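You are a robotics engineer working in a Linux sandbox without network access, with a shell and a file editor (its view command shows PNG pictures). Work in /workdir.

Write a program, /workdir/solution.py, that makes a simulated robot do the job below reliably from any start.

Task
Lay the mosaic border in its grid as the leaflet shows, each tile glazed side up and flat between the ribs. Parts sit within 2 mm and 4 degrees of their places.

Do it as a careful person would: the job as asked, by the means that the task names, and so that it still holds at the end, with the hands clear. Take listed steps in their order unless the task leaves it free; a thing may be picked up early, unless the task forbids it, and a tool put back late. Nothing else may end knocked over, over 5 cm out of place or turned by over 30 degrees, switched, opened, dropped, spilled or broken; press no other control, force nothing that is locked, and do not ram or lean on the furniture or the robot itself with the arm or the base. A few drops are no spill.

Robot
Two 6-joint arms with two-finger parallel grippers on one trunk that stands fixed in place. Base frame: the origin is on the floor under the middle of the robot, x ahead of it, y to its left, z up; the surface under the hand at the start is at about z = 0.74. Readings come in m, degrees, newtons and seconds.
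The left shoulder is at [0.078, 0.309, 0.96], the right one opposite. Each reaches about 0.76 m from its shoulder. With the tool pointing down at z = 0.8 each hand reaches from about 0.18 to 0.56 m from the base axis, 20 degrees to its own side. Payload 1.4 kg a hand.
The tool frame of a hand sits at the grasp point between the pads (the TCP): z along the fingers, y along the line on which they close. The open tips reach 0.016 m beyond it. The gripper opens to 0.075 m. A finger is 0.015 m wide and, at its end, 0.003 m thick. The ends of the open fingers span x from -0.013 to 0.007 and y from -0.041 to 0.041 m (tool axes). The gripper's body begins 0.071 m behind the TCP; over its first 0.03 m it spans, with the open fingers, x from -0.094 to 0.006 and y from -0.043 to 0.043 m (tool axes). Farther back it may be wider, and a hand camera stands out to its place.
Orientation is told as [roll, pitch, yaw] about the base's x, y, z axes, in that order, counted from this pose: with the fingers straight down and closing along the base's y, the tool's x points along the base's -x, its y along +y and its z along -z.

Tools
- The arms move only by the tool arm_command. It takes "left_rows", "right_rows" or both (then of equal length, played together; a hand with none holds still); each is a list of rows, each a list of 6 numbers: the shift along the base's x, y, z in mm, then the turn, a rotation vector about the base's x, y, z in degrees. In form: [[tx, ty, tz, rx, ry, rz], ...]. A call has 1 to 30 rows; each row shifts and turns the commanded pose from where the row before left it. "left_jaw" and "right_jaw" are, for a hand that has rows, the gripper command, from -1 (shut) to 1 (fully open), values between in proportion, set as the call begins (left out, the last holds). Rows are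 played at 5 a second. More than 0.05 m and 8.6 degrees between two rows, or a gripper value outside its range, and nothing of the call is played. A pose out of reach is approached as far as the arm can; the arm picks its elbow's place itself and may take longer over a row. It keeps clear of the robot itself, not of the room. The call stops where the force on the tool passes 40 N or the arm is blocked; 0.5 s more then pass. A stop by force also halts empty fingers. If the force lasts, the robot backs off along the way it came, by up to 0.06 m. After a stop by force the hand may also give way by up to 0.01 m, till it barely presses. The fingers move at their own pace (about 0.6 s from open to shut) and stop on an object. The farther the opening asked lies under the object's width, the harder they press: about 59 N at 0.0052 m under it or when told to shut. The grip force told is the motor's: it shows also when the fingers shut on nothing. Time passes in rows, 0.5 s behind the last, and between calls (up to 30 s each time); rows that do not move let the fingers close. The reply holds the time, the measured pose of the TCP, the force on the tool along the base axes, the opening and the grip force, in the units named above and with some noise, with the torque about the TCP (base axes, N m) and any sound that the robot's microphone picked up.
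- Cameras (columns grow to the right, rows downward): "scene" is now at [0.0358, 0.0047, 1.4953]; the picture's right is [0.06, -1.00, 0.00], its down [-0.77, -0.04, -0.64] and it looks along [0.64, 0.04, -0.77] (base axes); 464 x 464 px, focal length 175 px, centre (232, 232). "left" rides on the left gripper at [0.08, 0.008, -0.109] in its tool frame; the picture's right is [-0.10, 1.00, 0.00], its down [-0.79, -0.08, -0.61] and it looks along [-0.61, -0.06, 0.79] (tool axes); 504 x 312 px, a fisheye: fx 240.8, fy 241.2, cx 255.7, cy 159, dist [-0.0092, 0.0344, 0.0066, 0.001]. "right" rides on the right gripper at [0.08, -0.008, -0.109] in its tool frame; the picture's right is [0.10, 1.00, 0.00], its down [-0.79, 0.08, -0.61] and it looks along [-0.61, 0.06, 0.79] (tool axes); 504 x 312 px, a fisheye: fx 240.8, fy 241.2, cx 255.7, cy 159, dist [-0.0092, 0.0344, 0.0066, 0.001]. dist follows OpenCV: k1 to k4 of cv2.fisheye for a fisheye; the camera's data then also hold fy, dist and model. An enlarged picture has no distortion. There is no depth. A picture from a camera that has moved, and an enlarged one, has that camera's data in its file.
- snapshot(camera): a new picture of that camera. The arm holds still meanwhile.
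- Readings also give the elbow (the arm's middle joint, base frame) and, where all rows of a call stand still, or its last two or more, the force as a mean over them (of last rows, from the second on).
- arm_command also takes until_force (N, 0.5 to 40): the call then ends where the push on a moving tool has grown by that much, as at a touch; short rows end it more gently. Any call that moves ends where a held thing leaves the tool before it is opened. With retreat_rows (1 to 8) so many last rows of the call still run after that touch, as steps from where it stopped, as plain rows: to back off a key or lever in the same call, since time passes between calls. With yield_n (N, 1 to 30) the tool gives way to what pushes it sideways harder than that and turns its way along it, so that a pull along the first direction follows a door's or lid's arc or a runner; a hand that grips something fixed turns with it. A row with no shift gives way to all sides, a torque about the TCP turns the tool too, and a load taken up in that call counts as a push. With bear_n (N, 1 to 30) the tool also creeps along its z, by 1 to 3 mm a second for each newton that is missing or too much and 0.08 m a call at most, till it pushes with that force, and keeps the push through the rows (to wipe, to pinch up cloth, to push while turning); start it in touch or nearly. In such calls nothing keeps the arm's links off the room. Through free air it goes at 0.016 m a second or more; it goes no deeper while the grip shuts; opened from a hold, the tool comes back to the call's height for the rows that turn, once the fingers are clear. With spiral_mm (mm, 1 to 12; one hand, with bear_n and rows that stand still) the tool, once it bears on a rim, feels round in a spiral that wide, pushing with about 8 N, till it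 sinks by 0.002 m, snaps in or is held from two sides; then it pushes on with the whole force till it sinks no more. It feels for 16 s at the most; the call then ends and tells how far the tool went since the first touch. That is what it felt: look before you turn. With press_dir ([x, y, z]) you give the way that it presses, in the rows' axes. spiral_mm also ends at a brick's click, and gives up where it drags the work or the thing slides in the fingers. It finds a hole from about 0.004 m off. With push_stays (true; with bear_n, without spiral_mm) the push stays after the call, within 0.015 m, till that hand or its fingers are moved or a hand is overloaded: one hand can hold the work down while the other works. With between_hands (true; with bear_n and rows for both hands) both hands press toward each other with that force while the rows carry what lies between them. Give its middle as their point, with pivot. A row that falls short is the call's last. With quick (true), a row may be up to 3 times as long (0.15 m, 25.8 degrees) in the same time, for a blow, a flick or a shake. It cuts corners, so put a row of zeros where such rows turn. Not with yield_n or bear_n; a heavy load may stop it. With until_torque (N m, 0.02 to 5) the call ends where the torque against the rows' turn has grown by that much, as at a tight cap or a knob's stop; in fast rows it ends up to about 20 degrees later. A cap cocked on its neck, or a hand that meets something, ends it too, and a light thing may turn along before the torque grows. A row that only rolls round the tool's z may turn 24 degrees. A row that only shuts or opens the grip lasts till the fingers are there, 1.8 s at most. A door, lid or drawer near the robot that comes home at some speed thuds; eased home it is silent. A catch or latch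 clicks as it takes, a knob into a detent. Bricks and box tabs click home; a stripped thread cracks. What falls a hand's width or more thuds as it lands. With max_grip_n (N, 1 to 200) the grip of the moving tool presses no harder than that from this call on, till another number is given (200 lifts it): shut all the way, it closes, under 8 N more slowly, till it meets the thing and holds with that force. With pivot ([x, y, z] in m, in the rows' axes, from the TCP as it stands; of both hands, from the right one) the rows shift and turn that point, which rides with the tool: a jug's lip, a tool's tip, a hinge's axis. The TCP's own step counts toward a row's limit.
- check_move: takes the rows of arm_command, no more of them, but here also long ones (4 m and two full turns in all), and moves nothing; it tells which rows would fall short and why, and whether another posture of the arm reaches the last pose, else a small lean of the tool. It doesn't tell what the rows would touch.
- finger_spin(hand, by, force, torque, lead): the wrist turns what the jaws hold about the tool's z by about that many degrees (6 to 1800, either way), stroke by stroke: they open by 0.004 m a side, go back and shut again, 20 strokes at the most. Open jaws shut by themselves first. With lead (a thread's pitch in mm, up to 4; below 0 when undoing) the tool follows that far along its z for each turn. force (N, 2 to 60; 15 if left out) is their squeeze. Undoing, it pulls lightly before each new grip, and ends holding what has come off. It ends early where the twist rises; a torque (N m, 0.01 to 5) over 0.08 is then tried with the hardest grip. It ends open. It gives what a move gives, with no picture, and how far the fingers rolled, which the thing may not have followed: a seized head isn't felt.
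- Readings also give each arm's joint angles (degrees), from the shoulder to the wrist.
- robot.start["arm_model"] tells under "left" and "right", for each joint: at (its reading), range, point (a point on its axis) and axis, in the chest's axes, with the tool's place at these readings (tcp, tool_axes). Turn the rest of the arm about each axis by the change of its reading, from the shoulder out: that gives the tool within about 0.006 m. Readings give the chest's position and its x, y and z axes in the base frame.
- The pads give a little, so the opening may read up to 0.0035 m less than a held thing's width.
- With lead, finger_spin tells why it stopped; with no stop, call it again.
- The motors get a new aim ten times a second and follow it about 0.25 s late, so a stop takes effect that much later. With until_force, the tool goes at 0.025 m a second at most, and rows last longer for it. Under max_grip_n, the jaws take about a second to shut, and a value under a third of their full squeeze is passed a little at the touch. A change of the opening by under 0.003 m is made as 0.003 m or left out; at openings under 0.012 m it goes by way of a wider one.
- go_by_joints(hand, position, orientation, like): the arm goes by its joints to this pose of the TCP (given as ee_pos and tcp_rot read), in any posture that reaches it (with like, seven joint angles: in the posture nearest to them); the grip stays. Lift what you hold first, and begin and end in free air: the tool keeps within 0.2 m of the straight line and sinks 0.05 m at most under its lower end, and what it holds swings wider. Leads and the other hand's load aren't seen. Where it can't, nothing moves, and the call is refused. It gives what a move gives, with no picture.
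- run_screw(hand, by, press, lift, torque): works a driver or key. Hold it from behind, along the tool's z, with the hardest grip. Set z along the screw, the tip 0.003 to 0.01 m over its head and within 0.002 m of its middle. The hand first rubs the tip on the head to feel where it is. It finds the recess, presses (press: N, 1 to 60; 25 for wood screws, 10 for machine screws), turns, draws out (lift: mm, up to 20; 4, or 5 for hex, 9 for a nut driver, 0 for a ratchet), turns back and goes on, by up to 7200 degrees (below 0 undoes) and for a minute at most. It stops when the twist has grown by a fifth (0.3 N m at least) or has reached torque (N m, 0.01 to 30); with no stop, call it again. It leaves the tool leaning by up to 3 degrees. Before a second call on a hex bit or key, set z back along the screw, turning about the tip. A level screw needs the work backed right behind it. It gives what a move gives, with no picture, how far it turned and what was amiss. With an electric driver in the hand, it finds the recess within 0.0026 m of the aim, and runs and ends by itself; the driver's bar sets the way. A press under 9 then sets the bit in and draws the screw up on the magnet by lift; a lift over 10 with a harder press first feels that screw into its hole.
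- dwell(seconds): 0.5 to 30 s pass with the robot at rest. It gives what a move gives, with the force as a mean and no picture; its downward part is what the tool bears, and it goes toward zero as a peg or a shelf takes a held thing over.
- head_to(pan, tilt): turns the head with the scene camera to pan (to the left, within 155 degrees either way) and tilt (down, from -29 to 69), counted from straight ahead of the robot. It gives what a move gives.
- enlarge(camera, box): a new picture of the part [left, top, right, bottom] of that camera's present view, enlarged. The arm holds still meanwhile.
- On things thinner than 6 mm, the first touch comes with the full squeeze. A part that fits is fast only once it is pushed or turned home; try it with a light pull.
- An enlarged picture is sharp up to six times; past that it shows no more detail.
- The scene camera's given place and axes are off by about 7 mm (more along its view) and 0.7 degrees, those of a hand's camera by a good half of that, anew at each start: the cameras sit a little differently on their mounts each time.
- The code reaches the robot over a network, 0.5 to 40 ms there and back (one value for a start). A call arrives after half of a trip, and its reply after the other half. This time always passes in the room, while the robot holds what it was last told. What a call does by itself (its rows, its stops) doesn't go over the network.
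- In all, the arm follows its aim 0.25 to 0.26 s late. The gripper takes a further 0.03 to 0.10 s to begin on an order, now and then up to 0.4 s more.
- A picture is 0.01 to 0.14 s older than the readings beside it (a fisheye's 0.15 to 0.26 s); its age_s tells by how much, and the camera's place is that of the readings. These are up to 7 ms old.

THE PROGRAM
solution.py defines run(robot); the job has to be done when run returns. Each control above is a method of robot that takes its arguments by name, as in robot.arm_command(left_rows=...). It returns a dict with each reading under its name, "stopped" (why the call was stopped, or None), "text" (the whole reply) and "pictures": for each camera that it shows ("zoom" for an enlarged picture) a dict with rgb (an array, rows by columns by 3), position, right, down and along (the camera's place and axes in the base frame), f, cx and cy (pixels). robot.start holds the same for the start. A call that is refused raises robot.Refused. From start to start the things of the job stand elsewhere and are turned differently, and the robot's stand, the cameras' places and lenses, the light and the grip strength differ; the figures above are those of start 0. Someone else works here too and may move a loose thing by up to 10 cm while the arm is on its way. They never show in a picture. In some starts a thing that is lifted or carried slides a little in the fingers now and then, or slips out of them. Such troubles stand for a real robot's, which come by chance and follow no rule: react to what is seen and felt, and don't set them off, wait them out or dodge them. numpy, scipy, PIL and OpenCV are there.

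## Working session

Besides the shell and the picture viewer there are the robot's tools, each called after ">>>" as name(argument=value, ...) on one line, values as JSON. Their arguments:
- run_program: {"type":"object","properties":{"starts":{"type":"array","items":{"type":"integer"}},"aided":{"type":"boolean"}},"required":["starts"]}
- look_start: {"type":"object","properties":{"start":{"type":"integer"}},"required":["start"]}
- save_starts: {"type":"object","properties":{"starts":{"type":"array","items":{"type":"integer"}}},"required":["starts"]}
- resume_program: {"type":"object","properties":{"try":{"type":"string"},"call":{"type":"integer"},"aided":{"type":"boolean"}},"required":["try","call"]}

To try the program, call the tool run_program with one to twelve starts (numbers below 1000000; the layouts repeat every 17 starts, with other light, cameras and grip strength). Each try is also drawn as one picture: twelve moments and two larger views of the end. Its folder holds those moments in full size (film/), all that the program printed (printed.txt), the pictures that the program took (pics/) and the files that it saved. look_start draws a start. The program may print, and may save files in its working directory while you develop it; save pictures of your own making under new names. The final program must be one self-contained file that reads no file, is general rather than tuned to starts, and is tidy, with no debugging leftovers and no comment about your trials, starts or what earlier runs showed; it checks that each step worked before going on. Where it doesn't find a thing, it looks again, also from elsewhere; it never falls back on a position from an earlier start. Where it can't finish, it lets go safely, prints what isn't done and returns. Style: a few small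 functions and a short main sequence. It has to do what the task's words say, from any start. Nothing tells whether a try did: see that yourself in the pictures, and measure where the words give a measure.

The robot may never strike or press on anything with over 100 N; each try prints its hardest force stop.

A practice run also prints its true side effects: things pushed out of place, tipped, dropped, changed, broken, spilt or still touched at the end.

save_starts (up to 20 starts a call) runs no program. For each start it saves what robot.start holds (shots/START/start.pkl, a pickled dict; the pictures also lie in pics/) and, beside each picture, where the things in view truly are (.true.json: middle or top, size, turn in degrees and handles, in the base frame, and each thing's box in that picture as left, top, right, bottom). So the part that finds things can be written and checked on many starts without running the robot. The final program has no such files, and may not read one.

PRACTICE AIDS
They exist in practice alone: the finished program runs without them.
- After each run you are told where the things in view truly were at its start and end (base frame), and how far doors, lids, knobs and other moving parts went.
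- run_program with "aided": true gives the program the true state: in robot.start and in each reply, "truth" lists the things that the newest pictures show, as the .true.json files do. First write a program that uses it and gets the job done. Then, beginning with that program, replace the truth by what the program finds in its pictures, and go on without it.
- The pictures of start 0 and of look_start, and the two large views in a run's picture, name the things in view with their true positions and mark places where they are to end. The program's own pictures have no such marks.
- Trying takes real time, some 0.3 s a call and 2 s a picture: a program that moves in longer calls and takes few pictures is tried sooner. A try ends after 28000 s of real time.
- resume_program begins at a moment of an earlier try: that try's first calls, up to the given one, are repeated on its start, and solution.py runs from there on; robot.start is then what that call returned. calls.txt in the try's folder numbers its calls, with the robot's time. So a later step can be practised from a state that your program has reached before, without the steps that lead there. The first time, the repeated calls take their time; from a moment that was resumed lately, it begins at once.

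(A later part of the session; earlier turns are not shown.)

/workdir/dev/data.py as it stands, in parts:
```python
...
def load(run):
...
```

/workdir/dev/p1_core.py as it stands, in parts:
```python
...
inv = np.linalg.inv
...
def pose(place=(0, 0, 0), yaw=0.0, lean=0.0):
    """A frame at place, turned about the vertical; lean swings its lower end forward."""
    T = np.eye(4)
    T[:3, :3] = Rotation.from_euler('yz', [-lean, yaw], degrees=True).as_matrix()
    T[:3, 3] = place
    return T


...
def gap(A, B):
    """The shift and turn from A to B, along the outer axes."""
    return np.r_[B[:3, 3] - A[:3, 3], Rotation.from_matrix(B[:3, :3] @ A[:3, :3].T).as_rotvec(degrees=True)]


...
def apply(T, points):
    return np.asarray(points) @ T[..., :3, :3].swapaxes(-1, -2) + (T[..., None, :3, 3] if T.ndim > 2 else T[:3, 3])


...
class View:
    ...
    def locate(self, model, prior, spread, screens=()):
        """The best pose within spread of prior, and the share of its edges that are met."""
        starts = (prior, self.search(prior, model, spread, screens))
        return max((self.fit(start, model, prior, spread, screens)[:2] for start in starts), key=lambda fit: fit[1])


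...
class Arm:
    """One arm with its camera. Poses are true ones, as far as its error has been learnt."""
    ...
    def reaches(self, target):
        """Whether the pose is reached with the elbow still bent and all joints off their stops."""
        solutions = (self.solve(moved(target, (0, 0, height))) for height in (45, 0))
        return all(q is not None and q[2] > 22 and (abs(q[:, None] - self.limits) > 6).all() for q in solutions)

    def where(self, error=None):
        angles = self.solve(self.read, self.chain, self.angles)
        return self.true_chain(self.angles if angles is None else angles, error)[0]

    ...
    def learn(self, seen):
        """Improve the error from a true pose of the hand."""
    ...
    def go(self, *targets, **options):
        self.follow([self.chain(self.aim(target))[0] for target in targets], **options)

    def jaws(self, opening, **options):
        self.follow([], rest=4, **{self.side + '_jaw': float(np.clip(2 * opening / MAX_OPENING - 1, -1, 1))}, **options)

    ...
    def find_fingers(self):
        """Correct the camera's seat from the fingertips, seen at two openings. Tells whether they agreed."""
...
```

```bash
cd /workdir && ls . dev runs && cat dev/p1_core.py
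```

```text
.:
dev
pics
runs
shots
solution.py
start0

dev:
Ts7.pkl
base.py
data.py
e1.py
e2.py
e3.py
e4.py
e5.py
e6.py
e7.py
e8.py
e9.py
gfit.py
gridfits.pkl
gridfits2.pkl
gridfits3.pkl
gridfits4.pkl
h.py
kin.py
logger.py
mont.py
ov.py
ovz.py
p1_core.py
t1.py
t10.py
t11.py
t12.py
t13.py
t14.py
t15.py
t2.py
t3.py
t4.py
t5.py
t6.py
t7.py
t8.py
t9.py

runs:
002_start1
003_start0
004_start0
005_start1
005_start4
006_start0
006_start6
007_start0
008_start0
008_start6
009_start0
009_start6
010_start0
011_start0
011_start6
012_start0
012_start6
"""Lay the mosaic border in its grid, as the leaflet shows.

Lengths are in mm, angles in degrees, and poses are 4 x 4 matrices. The hand
cameras do the measuring: they learn each arm's error from the grid's ribs and
then guide every pick and every placement.
"""
import cv2
import numpy as np
from scipy.ndimage import map_coordinates
from scipy.optimize import least_squares
from scipy.spatial.transform import Rotation

inv = np.linalg.inv
UP = np.array([0.0, 0.0, 1.0])

# The kit. The grid's frame lies in the middle of its ribs, on the cells' floor.
PITCH = 51.0
RIB_SECTION = np.array([(-0.9, 0), (-0.9, 3.3), (-0.5, 4.6), (0.5, 4.6), (0.9, 3.3), (0.9, 0)])
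RIB_HEIGHT = 4.6
STRIPE_MIDDLE, STRIPE_SIZE = np.array([-61, 0, 0.2]), np.array([10, 120, 0])
PLATE_MIDDLE, PLATE_SIZE = (-3.4, 0, -5), np.array([129.6, 332, 10])
ROWS = {PITCH / 2: (2, 1, 2, 1, 2, 1, 2, 1), -PITCH / 2: (2, 2, 1, 2, 1, 2, 2)}  # widths in half pitches
SIZES = {'narrow': np.array([48, 22.5, 10]), 'square': np.array([48, 48, 10])}
ROUNDING, OUTLINE = 1.0, 0.7  # the edges' radius, and how much of it shows the glaze's colour
MAT_Z, TABLE_Z = -10.0, -18.0


# ---------------------------------------------------------------- geometry

def pose(place=(0, 0, 0), yaw=0.0, lean=0.0):
    """A frame at place, turned about the vertical; lean swings its lower end forward."""
    T = np.eye(4)
    T[:3, :3] = Rotation.from_euler('yz', [-lean, yaw], degrees=True).as_matrix()
    T[:3, 3] = place
    return T


def twist(x):
    """The pose (or poses) given by a shift and a rotation vector."""
    x = np.asarray(x, float)
    T = np.zeros(x.shape[:-1] + (4, 4))
    T[..., :3, :3] = Rotation.from_rotvec(x[..., 3:], degrees=True).as_matrix()
    T[..., :3, 3], T[..., 3, 3] = x[..., :3], 1
    return T


def untwist(T):
    return np.r_[T[:3, 3], Rotation.from_matrix(T[:3, :3]).as_rotvec(degrees=True)]


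def gap(A, B):
    """The shift and turn from A to B, along the outer axes."""
    return np.r_[B[:3, 3] - A[:3, 3], Rotation.from_matrix(B[:3, :3] @ A[:3, :3].T).as_rotvec(degrees=True)]


def moved(T, x):
    """T after a shift and a turn about its own origin, along the outer axes."""
    M = twist(np.r_[x, np.zeros(6 - len(x))])
    M[:3, :3], M[:3, 3] = M[:3, :3] @ T[:3, :3], M[:3, 3] + T[:3, 3]
    return M


def apply(T, points):
    return np.asarray(points) @ T[..., :3, :3].swapaxes(-1, -2) + (T[..., None, :3, 3] if T.ndim > 2 else T[:3, 3])


def heading(T):
    return np.degrees(np.arctan2(-T[0, 1], T[1, 1]))


def unit(v):
    return v / (np.linalg.norm(v, axis=-1, keepdims=True) + 1e-12)


def corners(size):
    return np.array([(x, y, z) for x in (-.5, .5) for y in (-.5, .5) for z in (-.5, .5)]) * size


def hidden_by(box, size, eye, points):
    """Which points a box hides from the eye."""
    eye, points = apply(inv(box), eye), apply(inv(box), points)
    ray = points - eye + 1e-9
    a, b = (-size / 2 - eye) / ray, (size / 2 - eye) / ray
    enter, leave = np.minimum(a, b).max(1), np.maximum(a, b).min(1)
    return (enter < leave) & (enter < 1) & (leave > 0)


def grid_cells():
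    """Each cell's shape and the pose of a tile seated in it, in the leaflet's order."""
    cells = []
    for x, widths in ROWS.items():
        for width, end in zip(widths, np.cumsum(widths)):
            y = (6 - end + width / 2) * PITCH / 2
            cells.append(('narrow' if width == 1 else 'square', pose((x, y, 5))))
    return cells


CELLS = grid_cells()


# ---------------------------------------------------------------- edge models
# An edge model gives, for an eye in the thing's frame, rows of: a point on a
# visible edge (3), the edge's direction (3), the way to its brighter side if
# that is known (3), and a weight.

def edge_rows(points, along, bright=(0, 0, 0), weight=1.0):
    count = len(points)
    return np.c_[points, np.broadcast_to(along, (count, 3)), np.broadcast_to(bright, (count, 3)),
                 np.broadcast_to(weight, count)]


def box_edges(size, eye, step=2.0):
    """The outline of a dark box with a light underside, and the gleam along its near upper edges."""
    rows, axes = [], np.eye(3)
    for k in range(3):
        i, j = (k + 1) % 3, (k + 2) % 3
        run = np.linspace(-1, 1, max(2, int(size[k] / step) - 2))[:, None] * (size[k] / 2 - 3) * axes[k]
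        for a in (-axes[i], axes[i]):
            for b in (-axes[j], axes[j]):
                core = (a + b) * (size / 2 - ROUNDING)
                sight = unit((eye - core) * (1 - axes[k]))
                out = np.cross(axes[k], sight)
                facing = sorted((sight @ a, sight @ b))
                if facing[0] > 0.25 and core[2] > 0:
                    gleam = core + ROUNDING * unit(sight + 0.6 * UP) + run
                    rows += [edge_rows(gleam + 0.35 * way, axes[k], -way, 0.25) for way in (out, -out)]
                elif facing[0] <= 0.25 < facing[1]:
                    out = out * np.sign(out @ (a + b))
                    rows.append(edge_rows(core + OUTLINE * out + run, axes[k], out * (core[2] < 0)))
    return np.concatenate(rows)


def rib_lines(step=3.0):
    """Points along the foot of all ribs, away from their crossings, and the ribs' directions."""
    crossings = {x: (6 - np.r_[0, np.cumsum(widths)]) * PITCH / 2 for x, widths in ROWS.items()}
    lines = [(x + dx, y, 0, 1, 0, 0) for x, ys in crossings.items() for y in ys for dx in np.arange(-18, 21, step)]
    for x in (-PITCH, 0, PITCH):
        near = np.concatenate([ys for row, ys in crossings.items() if abs(row - x) < PITCH])
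        lines += [(x, y, 0, 0, 1, 0) for y in np.arange(-150, 151, step) if abs(near - y).min() > 4]
    return np.array(lines)[:, :3], np.array(lines)[:, 3:]


RIB_POINTS, RIB_WAYS = rib_lines()


def grid_edges(eye):
    """The outlines of the light ribs, of the dark plate and of its stripe."""
    across = np.cross(RIB_WAYS, UP)
    section = RIB_POINTS[:, None] + across[:, None] * RIB_SECTION[:, :1] + UP * RIB_SECTION[:, 1:]
    slope = ((section - eye) * across[:, None]).sum(2) / (eye[2] - section[..., 2])
    rows = []
    for outermost, inward in ((slope.argmin(1), across), (slope.argmax(1), -across)):
        points = section[np.arange(len(section)), outermost]
        crisp = (points[:, 2] > 0) | (abs(slope[:, 0]) < 0.3)
        rows.append(edge_rows(points, RIB_WAYS, inward)[crisp])
    plate = box_edges(PLATE_SIZE + 0.6, eye - PLATE_MIDDLE, step=5)
    plate = plate[(plate[:, 9] == 1) & (plate[:, 5] == 0)]
    outward = plate[:, :3] * (1 - plate[:, 3:6]) * (1, 1, 0)
    rows.append(edge_rows(plate[:, :3] + PLATE_MIDDLE, plate[:, 3:6], unit(outward), 0.3))
    for along, across, count, weight in (((0, 1, 0), (1, 0, 0), 30, 1), ((1, 0, 0), (0, 1, 0), 5, 3)):
        run = np.linspace(-0.35, 0.35, count)[:, None] * along
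        rows += [edge_rows(STRIPE_MIDDLE + STRIPE_SIZE * (run + np.multiply(across, side)), along, weight=weight)
                 for side in (-0.5, 0.5)]
    return np.concatenate(rows)


# ---------------------------------------------------------------- pictures

class View:
    """An enlarged (pinhole) picture. Poses given to its methods are in the hand's frame."""

    def __init__(self, picture, mount, fingers):
        self.rgb = picture['rgb'].astype(np.float32)
        self.tone = np.sqrt(cv2.GaussianBlur(self.rgb, (0, 0), 0.8) + 8)
        self.f, self.centre = picture['f'], np.array([picture['cx'], picture['cy']]) - 0.5
        self.eye, self.to_camera = mount[:3, 3], inv(mount)
        self.free = np.zeros(self.rgb.shape[:2], np.uint8)
        self.free[4:-4, 4:-4] = 1
        for hull in fingers:
            cv2.fillConvexPoly(self.free, cv2.convexHull(self.pixels(np.eye(4), hull).round().astype(np.int32)), 0)

    def pixels(self, T, points):
        seen = apply(self.to_camera @ T, points)
        return seen[..., :2] / np.maximum(seen[..., 2:], 5) * self.f + self.centre

    @staticmethod
    def at(image, pixels):
        """The image's values at pixels given in an array of any shape; zero outside of it."""
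        where = [pixels[..., 1], pixels[..., 0]]
        if image.ndim == 2:
            return map_coordinates(image, where, order=1)
        return np.stack([map_coordinates(image[..., c], where, order=1) for c in range(image.shape[2])], -1)

    def fingertip(self, guess):
        """The pixel of a fingertip near guess: the middle of the topmost sharp outline there."""
        scale, (u, v) = self.scale(np.eye(4), [guess]), self.pixels(np.eye(4), guess)
        red = np.log(cv2.GaussianBlur(self.rgb[..., 0], (0, 0), 1.5) + 10)
        rows, columns = np.indices(red.shape)
        sharpness = np.hypot(*np.gradient(red)) * (abs(columns - u) < 11 * scale) * (abs(rows - v) < 14 * scale)
        sharp = sharpness > 0.45 * np.percentile(sharpness[sharpness > 0], 99)
        weight = sharpness * sharp * np.clip(rows[sharp].min() + 1.2 * scale - rows, 0, 1)
        return np.array([np.average(columns, weights=weight), np.average(rows, weights=weight)])

    def edges(self, T, model, screens=()):
        """The model's edges that show at T, with their pixels and normals there."""
        rows = model(apply(inv(T), self.eye))
        shown = self.at(self.free, self.pixels(T, rows[:, :3])) > 0
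        for box, size in screens:
            shown &= ~hidden_by(box, size, self.eye, apply(T, rows[:, :3]))
        rows = rows[shown]
        spot = self.pixels(T, rows[:, :3])
        normal = unit(self.pixels(T, rows[:, :3] + rows[:, 3:6]) - spot)[:, ::-1] * (-1, 1)
        flip = ((self.pixels(T, rows[:, :3] + rows[:, 6:9]) - spot) * normal).sum(1) < 0
        return rows, spot, np.where(flip[:, None], -normal, normal)

    def scale(self, T, points):
        """Pixels per mm at these points."""
        return self.f / max(30, np.median(apply(self.to_camera @ T, points)[:, 2]))

    def edge_energy(self, blur):
        """Per pixel, the direction of edges (as a tensor) with their strength levelled, blurred."""
        dx, dy = (cv2.Sobel(self.tone, cv2.CV_32F, *order) / 8 for order in ((1, 0), (0, 1)))
        xx, xy, yy = (cv2.GaussianBlur(v.sum(2), (0, 0), 1) for v in (dx * dx, dx * dy, dy * dy))
        tensor = np.dstack([xx - yy, 2 * xy]) * (self.free / (xx + yy + 0.02))[..., None]
        return cv2.GaussianBlur(tensor, (0, 0), max(blur, 0.5))

    def search(self, T, model, spread, screens=(), count=1500):
        """The pose near T, within spread (its own axes), whose edges best follow the picture's."""
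        rng = np.random.default_rng(0)
        rows, _, _ = self.edges(T, model, screens)
        if len(rows) < 12:
            return T
        rows = rows[::1 + len(rows) // 150]
        spread, scale = np.asarray(spread, float), self.scale(T, rows[:, :3])
        tries = rng.normal(size=(count, 6)) * spread
        for blur in np.geomspace(max(spread[:2].max() / 3, 0.8), 0.4, 5):
            poses = T @ twist(tries)
            spot = self.pixels(poses, rows[:, :3])
            way = unit(self.pixels(poses, rows[:, :3] + rows[:, 3:6]) - spot)
            energy = self.at(self.edge_energy(blur * scale), spot)
            follows = energy[..., 0] * (way[..., 1] ** 2 - way[..., 0] ** 2) - energy[..., 1] * 2 * way.prod(-1)
            score = follows @ rows[:, 9]
            score = score / max(score.max(), 1e-6) - 0.004 * ((tries / spread) ** 2).sum(1)
            best = tries[np.argsort(-score)[:count // 40]]
            tries = best[rng.integers(len(best), size=count)] + rng.normal(size=(count, 6)) * spread * blur / spread[:2].max()
            tries[:len(best)] = best
        return T @ twist(best[0])

    def find_edges(self, rows, spot, normal, reach):
        """How far along its normal each edge lies, within reach pixels, and how clear it is."""
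        steps = np.arange(-reach - 1, reach + 1.1, 0.5)
        sideways = normal[:, None, None, ::-1] * (-1, 1) * np.array([-3, -1.5, 0, 1.5, 3])[:, None]
        probes = spot[:, None, None] + normal[:, None, None] * steps[:, None, None] + sideways
        profile = self.at(self.tone, probes).mean(2)
        rise, steps = profile[:, 4:] - profile[:, :-4], steps[2:-2]
        contrast = np.sqrt(1.5 * rise.mean(2) ** 2 + 12 * rise.var(2))
        strength = np.where(rows[:, 6:9].any(1)[:, None], rise[..., 2] * 1.7, contrast)
        strength = strength * (self.at(self.free, probes[:, 2:-2, 2]) > 0)
        i, k = np.arange(len(rows)), (strength * np.exp(-0.7 * (steps / reach) ** 2)).argmax(1)
        k = np.clip(k, 1, len(steps) - 2)
        before, top, after = strength[i, k - 1], strength[i, k], strength[i, k + 1]
        offset = steps[k] + 0.25 * np.clip((before - after) / np.minimum(before - 2 * top + after, -1e-6), -1, 1)
        return offset, np.clip(top / 0.25 - 0.5, 0, 1) * (top >= np.maximum(before, after))

    def fit(self, T, model, prior, spread, screens=(), reaches=(2, 1.2, 0.8, 0.5)):
        """Refine T on the edges, held toward prior by spread. Returns it, the share of edges met, and its covariance."""
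        stiffness, share = np.diag(np.asarray(spread, float) ** -2), 0.0
        information = stiffness
        for reach in reaches:
            rows, spot, normal = self.edges(T, model, screens)
            if len(rows) < 12:
                return T, 0.0, inv(stiffness)
            reach = max(2, round(reach * self.scale(T, rows[:, :3])))
            offset, clarity = self.find_edges(rows, spot, normal, reach)
            found = spot + normal * offset[:, None]
            for soft in (0.6 * reach, 0.4 * reach, 0.3 * reach):
                nudged = T @ twist(np.r_[np.zeros((1, 6)), np.eye(6) * 0.01])
                miss = ((self.pixels(nudged, rows[:, :3]) - found) * normal).sum(2)
                slope, miss = (miss[1:] - miss[0]) * 100, miss[0]
                weight = 0.5 * rows[:, 9] * clarity / (1 + (miss / max(soft, 0.8)) ** 2) ** 2
                information = (slope * weight) @ slope.T + stiffness
                T = T @ twist(-np.linalg.solve(information, slope @ (weight * miss) + stiffness @ untwist(inv(prior) @ T)))
            share = np.average(clarity * (abs(miss) < 1.3), weights=rows[:, 9])
        return T, share, inv(information)

    def locate(self, model, prior, spread, screens=()):
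        """The best pose within spread of prior, and the share of its edges that are met."""
        starts = (prior, self.search(prior, model, spread, screens))
        return max((self.fit(start, model, prior, spread, screens)[:2] for start in starts), key=lambda fit: fit[1])


# ---------------------------------------------------------------- arms

# The hand's frame lies between the fingertips, at their corner on the camera's
# side. With the fingers straight down at no yaw, its axes are the base's.
HAND_IN_TOOL = twist((7, 0, 16, 0, 180, 0))
FINGER = np.array([(-0.5, -0.6, -0.5), (11, -0.6, -0.5), (-0.5, 3.5, -0.5), (11, 3.5, -0.5), (-0.5, 11, 25),
                   (38, -0.6, 25), (-0.5, -0.6, 25)])
KNUCKLE = np.array([(-0.5, -0.6, 25), (-0.5, 11, 25), (38, -0.6, 25), (-2, 38, 62), (-2, -0.6, 62), (100, -0.6, 62),
                    (100, 38, 62)])
BODY = corners(np.array([104, 150, 30])) + (50, 0, 96)
TIP_MARK = np.array([0.0, 1.6, 1.55])
MAX_OPENING = 75.0
# What may be amiss with an arm: its joints' zeros, their give under load, the hand's seat and the base's place.
ERROR_SPREAD = np.r_[4, 1, 1, 3, 3, 3, [0.15] * 6, [0.7] * 3, [0.4] * 3, [20] * 3]
PLAY = np.array([1.0, 1.0, 1.0, 0.2, 0.2, 0.2])


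class Arm:
    """One arm with its camera. Poses are true ones, as far as its error has been learnt."""

    def __init__(self, robot, side):
        self.robot, self.side, self.sign = robot, side, 1 if side == 'left' else -1
        model, self.camera = robot.start['arm_model'][side], robot.start['pictures'][side]
        self.used = [i for i, axis in enumerate(model['axis']) if any(axis)]
        self.zero, self.limits, axes, points = (np.array(model[key])[self.used] for key in ('at', 'range', 'axis', 'point'))
        self.note(robot.start)
        self.axes, self.rest = unit(axes), self.read
        self.points = (points - model['tcp'] + robot.start[side + '_ee_pos']) * 1000
        self.command = self.read
        seen_from = np.eye(4)
        seen_from[:3, :3] = Rotation.from_matrix(np.c_[self.camera['right'], self.camera['down'], self.camera['along']]).as_matrix()
        seen_from[:3, 3] = np.multiply(self.camera['position'], 1000)
        self.mount = inv(self.read) @ seen_from
        self.error, self.doubt = np.zeros(len(ERROR_SPREAD)), np.diag(ERROR_SPREAD ** 2)

    def note(self, reply):
        tool = pose(np.multiply(reply[self.side + '_ee_pos'], 1000))
        tool[:3, :3] = Rotation.from_euler('xyz', reply[self.side + '_tcp_rot'], degrees=True).as_matrix() * (-1, 1, -1)
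        self.read = tool @ HAND_IN_TOOL
        self.angles = np.array(reply[self.side + '_joint angles'])[self.used]
        self.opening = reply[self.side + '_gripper_width'] * 1000
        self.stopped = reply['stopped']

    def chain(self, angles):
        """The hand's pose as the motors reckon it at these angles, and its Jacobian."""
        turns = twist(np.c_[np.zeros((6, 3)), self.axes * (angles - self.zero)[:, None]])
        T, axes, points = np.eye(4), [], []
        for turn, axis, point in zip(turns, self.axes, self.points):
            axes.append(T[:3, :3] @ axis)
            points.append(apply(T, point))
            turn[:3, 3] = point - turn[:3, :3] @ point
            T = T @ turn
        T = T @ self.rest
        return T, np.c_[np.radians(np.cross(axes, T[:3, 3] - points)), axes].T

    def true_chain(self, angles, error=None):
        error = self.error if error is None else error
        jacobian = self.chain(angles)[1]
        T = self.chain(angles + error[:6] + error[6:12] * jacobian[2])[0]
        return pose(error[18:]) @ T @ twist(error[12:18]), jacobian

    def solve(self, target, chain=None, start=(0, 45, 80, 45, 90, 0)):
        """The joint angles for a pose, or None if it is out of reach."""
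        angles = np.array(start, float)
        for _ in range(25):
            T, jacobian = (chain or self.true_chain)(angles)
            miss = gap(T, target)
            if abs(miss).max() < 0.01:
                return angles
            step = np.linalg.solve(jacobian.T @ jacobian + 1e-4 * np.eye(6), jacobian.T @ miss)
            angles = np.clip(angles + step / max(1, abs(step).max() / 25), *self.limits.T)
        return None

    def reaches(self, target):
        """Whether the pose is reached with the elbow still bent and all joints off their stops."""
        solutions = (self.solve(moved(target, (0, 0, height))) for height in (45, 0))
        return all(q is not None and q[2] > 22 and (abs(q[:, None] - self.limits) > 6).all() for q in solutions)

    def where(self, error=None):
        angles = self.solve(self.read, self.chain, self.angles)
        return self.true_chain(self.angles if angles is None else angles, error)[0]

    def outlook(self):
        """How the hand's true pose depends on the error, and the covariance that results."""
        here = self.where()
        slope = np.array([gap(here, self.where(self.error + 0.01 * e)) for e in np.eye(len(self.error))]).T * 100
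        return slope, slope @ self.doubt @ slope.T + np.diag(PLAY ** 2)

    def learn(self, seen):
        """Improve the error from a true pose of the hand."""
        before = self.error
        for _ in range(2):
            slope, covariance = self.outlook()
            gain = self.doubt @ slope.T @ inv(covariance)
            self.error = before + gain @ (gap(self.where(), seen) + slope @ (self.error - before))
        self.doubt = self.doubt - gain @ slope @ self.doubt

    def follow(self, path, speed=30, turn=6, rest=1, **options):
        """Command the hand through poses as the motors reckon them; speed and turn are per row."""
        rows, tool = [], inv(HAND_IN_TOOL)
        for point in path:
            step = gap(self.command @ tool, point @ tool)
            count = int(max(np.linalg.norm(step[:3]) / speed, np.linalg.norm(step[3:]) / turn)) + 1
            rows += [(step / count).tolist()] * count
            self.command = point
        rows += [[0.0] * 6] * rest
        for i in range(0, len(rows), 30):
            self.note(self.robot.arm_command(**{self.side + '_rows': rows[i:i + 30]}, **options))
            if self.stopped:
                break
        if self.stopped or np.linalg.norm(gap(self.command, self.read)[:3]) > 12:
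            self.command = self.read
            raise Trouble(f'the {self.side} arm was held up ({self.stopped or "it fell short"})')

    def aim(self, target):
        angles = self.solve(target)
        if angles is None:
            raise Trouble(f'a pose is out of the {self.side} arm\'s reach')
        return angles

    def go(self, *targets, **options):
        self.follow([self.chain(self.aim(target))[0] for target in targets], **options)

    def jaws(self, opening, **options):
        self.follow([], rest=4, **{self.side + '_jaw': float(np.clip(2 * opening / MAX_OPENING - 1, -1, 1))}, **options)

    def settle(self, target, lift=10):
        """Come down on a pose with every joint running the same way as each time before."""
        low, high = self.aim(target), self.aim(moved(target, (0, 0, lift)))
        back = high - 0.8 * np.where(abs(low - high) > 0.05, np.sign(low - high), 1)
        self.follow([self.chain(angles)[0] for angles in (high, back, back, high, low)], speed=6, rest=2)

    def steer(self, target, measure, tolerance, hover):
        """Bring the hand to the pose that measure() gives in the hand's frame; it is expected near target."""
        landings = 0
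        for _ in range(12):
            self.settle(moved(target, (0, 0, hover)))
            here = self.where()
            miss = gap(here, here @ measure()) + (0, 0, hover, 0, 0, 0)
            print('   steer', hover, miss)
            if not hover and (abs(miss) < np.multiply(tolerance, 0.85 + 0.15 * landings)).all():
                return
            landings += not hover
            target = moved(target, miss * (0.6 if landings > 1 else 1))
            hover *= abs(miss).max() > 5
        raise Trouble(f'the {self.side} hand did not come to rest where it should')

    def find_fingers(self):
        """Correct the camera's seat from the fingertips, seen at two openings. Tells whether they agreed."""
        sightings = []
        for opening in (30, 70):
            self.jaws(opening)
            view = self.look((0, 0, 0), 22)
            marks = (TIP_MARK + (0, self.opening / 2, 0)) * [(1, 1, 1), (1, -1, 1)]
            sightings.append((view, marks, np.array([view.fingertip(mark) for mark in marks])))

        def miss(x):
            return np.r_[np.ravel([view.pixels(twist(x), marks) - seen for view, marks, seen in sightings]), x[3:] / 2]

        best = least_squares(miss, np.zeros(6))
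        print(self.side, best.x, abs(best.fun).max())
        if abs(best.fun).max() < 1.2:
            self.mount = inv(twist(best.x)) @ self.mount
        return abs(best.fun).max() < 1.2

    def look(self, point, half_angle):
        """An enlarged picture round a point given in the hand's frame."""
        x, y, z = apply(inv(self.mount), point)
        off_axis = np.hypot(x, y) + 1e-9
        middle = self.camera['f'] * np.arctan2(off_axis, z) * np.array([x, y]) / off_axis + (self.camera['cx'], self.camera['cy'])
        half = self.camera['f'] * np.radians(half_angle)
        middle = np.clip(middle, half, np.array(self.camera['rgb'].shape[1::-1]) - half)
        reply = self.robot.enlarge(camera=self.side, box=np.r_[middle - half, middle + half].tolist())
        fingers = [(hull + (0, self.opening / 2, 0)) * (1, side, 1) for hull in (FINGER, KNUCKLE) for side in (-1, 1)]
        return View(reply['pictures']['zoom'], self.mount, fingers + [BODY])


class Trouble(Exception):
    """A step did not work."""
```

```bash
cd /workdir && cat dev/e9.py && cat dev/logger.py && cat dev/h.py && cat dev/ov.py dev/ovz.py dev/data.py
```

```text
class Tile:
    def __init__(s,shape,T): s.shape,s.size,s.pose,s.laid=shape,SIZES[shape],T,False
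    def edges(s,eye): return box_edges(s.size,eye,ROUNDING,SHINE)
def grip_pose(lean,depth=7): return pose((-(5-0.11*lean),0,5-depth),0,lean)
def run(robot):
    np.set_printoptions(precision=2,suppress=True,linewidth=200)
    tr=robot.start['truth']
    g=[t for t in tr if 'grid' in t['name']][0]
    G=pose((g['centre'][0]*1000+3.4,g['centre'][1]*1000,759),g['yaw']+90)
    tiles=[Tile(t['name'].split()[0],pose(np.multiply(t['centre'],1000),t['yaw']+90)) for t in tr if 'tile' in t['name']]
    arms=[Arm(robot,s) for s in('left','right')]
    def screens(H,but=None): return [(inv(H)@t.pose,t.size) for t in tiles if t is not but and np.linalg.norm(t.pose[:3,3]-H[:3,3])<250]
    def see(a,spread,v=None,extra=(),search=True,but=None):
        H=a.where();T=inv(H)@G
        v=v or a.look(apply(T,apply(inv(G),H[:3,3])*[0,.6,0]) if H[2,3]>850 else (-10,0,0),27)
        sc=screens(H,but)+list(extra)
        T1=v.search(T,grid_edges,spread,sc) if search else T
        T2,share,cov=v.fit(T1,grid_edges,T,spread,sc)
        return G@inv(T2),share
    def park(a): a.go(moved(a.where(),(0,0,max(0,795-a.where()[2,3]))),pose((260,a.sign*430,900)))
    for a in arms: park(a)
    for a in arms:
      a.go(pose((240,a.sign*380,850)),rest=2);a.find_fingers();a.jaws(75)
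      for p,yaw,lean,sp in(((400,100,960),0,12,14),((440,130,870),-20,10,5),((440,20,830),10,30,4),((470,120,810),0,15,3)):
        a.go(pose((p[0],G[1,3]+a.sign*p[1],p[2]),yaw*a.sign,lean),rest=2)
        H,share=see(a,[sp,sp,sp/2,sp/5,sp/5,sp/5]);print(a.side,gap(a.where(),H),share);a.learn(H)
      a.jaws(48);T=G@pose((-30,a.sign*102,8),0,15);a.go(moved(T,(0,0,20)));a.go(moved(T,(0,0,-13)),speed=3,rest=2)
      H,share=see(a,[2,2,2,.4,.4,.4]);print('FLOOR',untwist(inv(G)@H),untwist(inv(G)@a.where())[2],share)
      park(a)
    last=None
    for shape,C in CELLS:
        plan=None
        for lean in range(5,36,5):
            for a in arms:
                grip=grip_pose(lean)
                if plan or not a.reaches(G@C@grip): continue
                for t in tiles:
                    for k in range(0,4,1+(shape=='narrow')):
                        P=t.pose@pose(yaw=90*k)
                        if not plan and not t.laid and t.shape==shape and abs(heading(P))<80 and a.sign*(P[1,3]-G[1,3])>-120 and a.reaches(P@grip): plan=a,t,P,lean
        if not plan: print('no plan');continue
        a,t,P,lean=plan;t.pose=P;print('PLAN',a.side,shape,P[:2,3],heading(P),lean)
        if last and last is not a: park(last)
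        last=a
        grip=grip_pose(lean);target=t.pose@grip
        a.go(moved(a.where(),(0,0,max(0,795-a.where()[2,3]))),moved(target,(0,0,40)));a.jaws(t.size[1]+14)
        st={}
        def measure():
            H=a.where();T=inv(H)@P;T=inv(H)@moved(t.pose,(0,0,P[2,3]-t.pose[2,3]));v=a.look(T[:3,3],22);sp=[3,3,2,.4,.4,3];sc=screens(H,t)
            T2,share,cov=v.fit(v.search(T,t.edges,sp,sc),t.edges,T,sp,sc)
            print('  tile',untwist(inv(T)@T2),round(share,2),'tips over mat',round(inv(T2)[2,3]+5,2))
            st['held']=T2;t.pose=pose((H@T2)[:3,3],heading(H@T2))
            return T2@grip
        a.steer(target,measure,(2,2.5,1.5,1,1.5,1.5),20)
        H=a.where();a.go(moved(H,(0,0,-7.5)),speed=2,rest=2);print('TOUCH',robot.log[-1][2][a.side+'_wrist_force']);measure()
        a.jaws(0);print('width',a.opening)
        H=a.where();T=inv(H)@pose(np.r_[t.pose[:2,3],H[2,3]+5],heading(H));T[1,3]=0
        v=a.look(T[:3,3],22);sp=[2,.5,.02,.05,.05,1]
        picked,share,cov=v.fit(v.search(T,t.edges,sp),t.edges,T,sp);print('  picked',untwist(inv(T)@picked),share)
        a.go(moved(a.where(),(0,0,45)))
        def held():
            v=a.look(picked[:3,3]+(-8,0,0),27);T=picked;sp=[2,2,2,2,2,2]
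            T1=v.search(T,t.edges,sp)
            T2,share,cov=v.fit(T1,t.edges,T,sp)
            T3,share3,cov=v.fit(T1,t.edges,T,[2,2,.2,.3,.3,2])
            st['held']=picked;print('  held',untwist(inv(T)@T2),round(share,2),untwist(inv(T)@T3),round(share3,2))
            return v
        held()
        goal=G@C@pose((0,0,11))
        def measure():
            v=held()
            H,share=see(a,[2,2,2,.4,.4,.4],v,[(st['held'],t.size)],but=t);print('  grid',gap(a.where(),H),round(share,2))
            return inv(H)@goal@inv(st['held'])
        target=goal@inv(st['held'])
        a.go(moved(target,(0,0,25)))
        a.steer(target,measure,(.5,.5,.8,1,1,.6),10)
        a.jaws(t.size[1]+4)
        a.go(moved(a.where(),(0,0,25)),speed=8,rest=2)
        t.pose=G@C;t.laid=True
        H=a.where();T=inv(H)@t.pose;v=a.look(T[:3,3],27)
        H,share=see(a,[2,2,2,.4,.4,.4],v);T=inv(H)@t.pose;sp=[2,2,2,3,3,2];sc=screens(H,t)+[(inv(H)@G@pose((x,0,2.3)),np.array([1.8,306,5.5])) for x in(-51,0)]
        T2,share2,cov=v.fit(v.search(T,t.edges,sp,sc),t.edges,T,sp,sc)
        near=min([q for q in robot.log[-1][2]['truth'] if 'tile' in q['name']],key=lambda q:np.linalg.norm(np.multiply(q['centre'],1000)-t.pose[:3,3]))
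        print('LAID',untwist(inv(T)@T2),round(share,2),round(share2,2),'truth',apply(inv(t.pose),np.multiply(near['centre'],1000)),near['tilt'])
import pickle as _pk
class Logged:
    def __init__(s,robot):
        s._r=robot; s.start=robot.start; s.Refused=robot.Refused; s.log=[('start',{},s._strip(robot.start))]
    def _strip(s,r):
        o={k:v for k,v in r.items() if k!='pictures'}
        o['pictures']={c:{k:v for k,v in p.items() if k!='rgb'} for c,p in r.get('pictures',{}).items()}
        return o
    def __getattr__(s,n):
        f=getattr(s._r,n)
        def g(**k):
            try: r=f(**k)
            except s.Refused as e:
                s.log.append((n,k,{'refused':str(e)})); raise
            s.log.append((n,k,s._strip(r))); return r
        return g
    def save(s): _pk.dump(s.log,open('log.pkl','wb'));_pk.dump(_fits,open('fits.pkl','wb'))
_run=run;_fits=[];_fit=View.fit;_L=[]
def _logged_fit(self,T,model,prior,spread,screens=(),**k):
    r=_fit(self,T,model,prior,spread,screens,**k)
    rows,spot,normal=self.edges(r[0],model,screens)
    _fits.append(dict(call=len(_L[0].log)-1,T=r[0],start=T,prior=prior,spread=spread,screens=list(screens),share=r[1],spot=spot.astype(np.float32),name=model.__name__,size=getattr(getattr(model,'__self__',None),'size',None),to_camera=self.to_camera))
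    return r
View.fit=_logged_fit
def run(robot):
    L=Logged(robot);_L.append(L)
    try: _run(L)
    finally: L.save()
import sys,pickle,numpy as np,cv2,json
sys.path.insert(0,'/workdir/dev')
import data
exec(open('/workdir/dev/p1_core.py').read())
np.set_printoptions(precision=2,suppress=True,linewidth=200)
class Fake:
    def __init__(s,log):
        s.start=dict(log[0][2]); s.start['pictures']={c:dict(p,rgb=np.zeros((312,504,3))) for c,p in s.start['pictures'].items()}
def arms_of(log):
    r=Fake(log); return {s:Arm(r,s) for s in('left','right')}
def view_of(arm,z):
    arm.note(z['read']); p=dict(z['pic'],rgb=data.rgb(z['pic']))
    fingers = [(hull + (0, arm.opening / 2, 0)) * (1, side, 1) for hull in (FINGER, KNUCKLE) for side in (-1, 1)]
    return View(p,arm.mount,fingers+[BODY])
def tile(ims,cols,name='/workdir/pics/m.png',scale=1):
    ims=[cv2.resize(np.asarray(i,np.uint8),None,fx=scale,fy=scale,interpolation=cv2.INTER_AREA) for i in ims]
    while len(ims)%cols: ims.append(ims[0]*0)
    cv2.imwrite(name,np.vstack([np.hstack(ims[i:i+cols]) for i in range(0,len(ims),cols)])[...,::-1])
from h import *
run=sys.argv[1];log,zs=data.load(run);fits=pickle.load(open(f'/workdir/runs/{run}/fits.pkl','rb'))
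byc={z['call']:z for z in zs}
if len(sys.argv)==2:
    for z in zs: print(z['call'],z['side'],[(f['name'],round(f['share'],2)) for f in fits if f['call']==z['call']])
    sys.exit()
ims=[];sc=float(sys.argv[3])
for c in map(int,sys.argv[4:]):
    c=max(k for k in byc if k<=c)
    im=cv2.resize((255*(data.rgb(byc[c]['pic'])/255)**0.7).astype(np.uint8),None,fx=sc,fy=sc,interpolation=cv2.INTER_CUBIC)
    for f in fits:
        if f['call']==c:
            for p in f['spot']:
                x,y=((p+0.5)*sc-0.5).round().astype(int)
                if 0<=x<im.shape[1]-1 and 0<=y<im.shape[0]-1: im[y:y+1+(sc>1.4),x:x+1+(sc>1.4)]=(0,255,255) if f['size'] is not None else (255,0,255)
    cv2.putText(im,str(c)+' '+' '.join('%.2f'%f['share'] for f in fits if f['call']==c)[:40],(5,15),0,0.5,(255,255,0));ims.append(im)
tile(ims,int(sys.argv[2]))
from h import *
# crop round the tile fit, enlarged, last tile fit only
run=sys.argv[1];log,zs=data.load(run);fits=pickle.load(open(f'/workdir/runs/{run}/fits.pkl','rb'))
byc={z['call']:z for z in zs};ims=[]
for c in map(int,sys.argv[3:]):
    c=max(k for k in byc if k<=c);fs=[f for f in fits if f['call']==c];ft=[f for f in fs if f['size'] is not None][-1]
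    cx,cy=ft['spot'].mean(0).astype(int);x0,y0=np.clip(cx-125,0,254),np.clip(cy-110,0,304)
    im=cv2.resize((255*(data.rgb(byc[c]['pic'])/255)**0.7).astype(np.uint8)[y0:y0+200,x0:x0+250],None,fx=2,fy=2,interpolation=cv2.INTER_CUBIC)
    for f in [ft]+[f for f in fs if f['size'] is None][-1:]:
        for p in f['spot']:
            x,y=((p-(x0,y0)+0.5)*2-0.5).round().astype(int)
            if 0<=x<im.shape[1]-1 and 0<=y<im.shape[0]-1: im[y:y+2,x:x+2]=(0,255,255) if f['size'] is not None else (255,0,255)
    cv2.putText(im,str(c)+' '+' '.join('%.2f'%f['share'] for f in fs)[:40],(5,15),0,0.5,(255,255,0));ims.append(im)
tile(ims,int(sys.argv[2]))
import pickle,glob,json,numpy as np,cv2
from PIL import Image
def load(run):
    log=pickle.load(open(f'/workdir/runs/{run}/log.pkl','rb'))
    zf=sorted(glob.glob(f'/workdir/runs/{run}/pics/*_zoom.png'),key=lambda f:int(f.split('/')[-1].split('_')[0]))
    out=[];last=log[0][2];k=0
    for i,(n,kw,r) in enumerate(log):
        if 'left_ee_pos' in r: last=r
        if n=='enlarge' and 'pictures' in r:
            p=dict(r['pictures']['zoom']); p['file']=zf[k]; k+=1
            out.append(dict(pic=p,side=kw['camera'],read=last,call=i,reply=r))
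    return log,out
def rgb(p): return np.asarray(Image.open(p['file']).convert('RGB'))
```

View /workdir/start0/pics/000_scene.png

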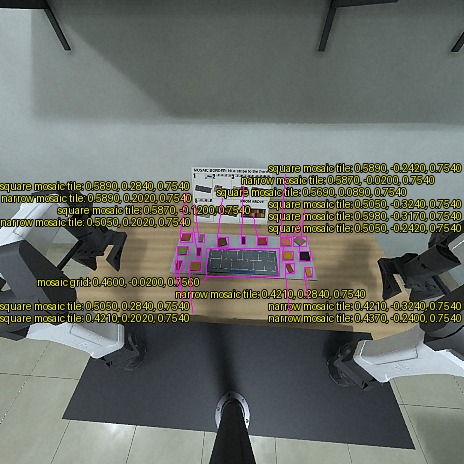

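```bash
cd /workdir && ls runs/012_start0 runs/012_start0/film && ls runs/012_start0/pics | head -20 && cat runs/012_start0/calls.txt | head -30 && python3 - <<'E'
import json,glob
for s in (0,1,2):
    t=json.load(open(glob.glob(f'shots/{s}/pics/*scene.true.json')[0]))
    print(s,[(x['name'],x.get('centre'),x.get('yaw'),x.get('size')) for x in (t if isinstance(t,list) else t['things']) if 'tile' not in x['name']])
E
```

```text
runs/012_start0:
calls.txt
film
film.png
fits.pkl
log.pkl
pics
printed.txt
solution.py

runs/012_start0/film:
00_0s.png
01_26s.png
02_53s.png
03_92s.png
04_117s.png
05_152s.png
06_191s.png
07_239s.png
08_298s.png
09_418s.png
10_521s.png
11_617s.png
000_left.json
000_left.png
000_right.json
000_right.png
000_scene.json
000_scene.png
006_zoom.json
006_zoom.png
008_zoom.json
008_zoom.png
012_zoom.json
012_zoom.png
014_zoom.json
014_zoom.png
016_zoom.json
016_zoom.png
019_zoom.json
019_zoom.png
024_zoom.json
024_zoom.png
1 1.6 s arm_command
2 3.1 s arm_command
3 4.6 s arm_command
4 6.4 s arm_command
5 6.4 s enlarge
6 8.0 s arm_command
7 8.0 s enlarge
8 9.6 s arm_command
9 12.9 s arm_command
10 12.9 s enlarge
11 15.0 s arm_command
12 15.1 s enlarge
13 17.5 s arm_command
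14 17.5 s enlarge
15 19.6 s arm_command
16 19.6 s enlarge
17 21.4 s arm_command
18 22.6 s arm_command
19 25.9 s arm_command
20 25.9 s enlarge
21 30.1 s arm_command
22 31.7 s arm_command
23 33.6 s arm_command
24 33.6 s enlarge
25 35.2 s arm_command
26 35.2 s enlarge
27 36.6 s arm_command
28 39.7 s arm_command
29 39.8 s enlarge
30 41.8 s arm_command
0 [('mosaic grid', [0.46, -0.02, 0.756], -90.0, [0.332, 0.13, 0.015])]
1 [('mosaic grid', [0.46, -0.02, 0.756], -90.0, [0.332, 0.13, 0.015])]
2 [('mosaic grid', [0.46, -0.02, 0.756], -90.0, [0.332, 0.13, 0.015])]
```

```bash
cd /workdir && cat > dev/e10.py <<'E'
def vantage(arms, spot, distance=143, leans=range(0, 46, 5)):
    for lean in leans:
        for a in sorted(arms, key=lambda a: -a.sign * spot[1]):
            T = pose(spot, 0, lean) @ pose((-9, 0, distance))
            if a.reaches(T): return a, T
def run(robot):
    np.set_printoptions(precision=2,suppress=True,linewidth=200)
    tr=robot.start['truth']
    g=[t for t in tr if 'grid' in t['name']][0]
    G=pose((g['centre'][0]*1000+3.4,g['centre'][1]*1000,759),g['yaw']+90)
    arms=[Arm(robot,s) for s in('left','right')]
    notes=[]
    def look(a,tag,point,half):
        v=a.look(point,half);notes.append(dict(tag=tag,call=len(robot.log)-1,H=a.where(),mount=a.mount,side=a.side));return v
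    def park(a): a.go(pose((260,a.sign*430,900)))
    for a in arms: park(a)
    for a in arms:
      a.go(pose((240,a.sign*380,850)),rest=2);a.find_fingers();a.jaws(75)
      a.go(pose((400,a.sign*60,960),0,5),rest=2);look(a,'search',(0,0,0),36)
      for p,yaw,lean,sp in(((400,100,960),0,12,14),((440,130,870),-20,10,5),((440,20,830),10,30,4),((470,120,810),0,15,3)):
        a.go(pose((p[0],G[1,3]+a.sign*p[1],p[2]),yaw*a.sign,lean),rest=2)
        H=a.where();T=inv(H)@G
        v=look(a,'grid',apply(T,apply(inv(G),H[:3,3])*[0,.6,0]) if H[2,3]>850 else (-10,0,0),30)
        T2,share=v.locate(grid_edges,T,[sp,sp,sp/2,sp/5,sp/5,sp/5]);H=G@inv(T2)
        print(a.side,gap(a.where(),H),round(share,2));a.learn(H)
      park(a)
    jobs=[('survey',)+vantage(arms,apply(G,(x,y,-10))) for x,y in((-20,250),(110,250),(110,60),(110,-60),(110,-250),(-20,-250),(-130,-G[1,3]))]
    jobs+=[('leaflet',)+vantage(arms,apply(G,(240,-20,50)),d,range(l,70,5)) for d,l in((143,50),(220,45))]
    for a in arms:
        for tag,b,T in jobs:
            if b is a:
                a.go(T,rest=2);look(a,tag,(9,0,-143),30 if tag=='survey' else 34)
        park(a)
    import pickle;pickle.dump(dict(notes=notes,G=G,truth=tr),open('notes.pkl','wb'))
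E
sed -i "s/^            print('   steer'.*$/            DEBUG and print('   steer', hover, miss)/; s/^        print(self.side, best.x.*$/        DEBUG and print(self.side, best.x, abs(best.fun).max())/" dev/p1_core.py
echo "DEBUG=0" > dev/nodebug.py
cat dev/p1_core.py dev/nodebug.py dev/e10.py dev/logger.py > solution.py
```

```text
(no output)
```

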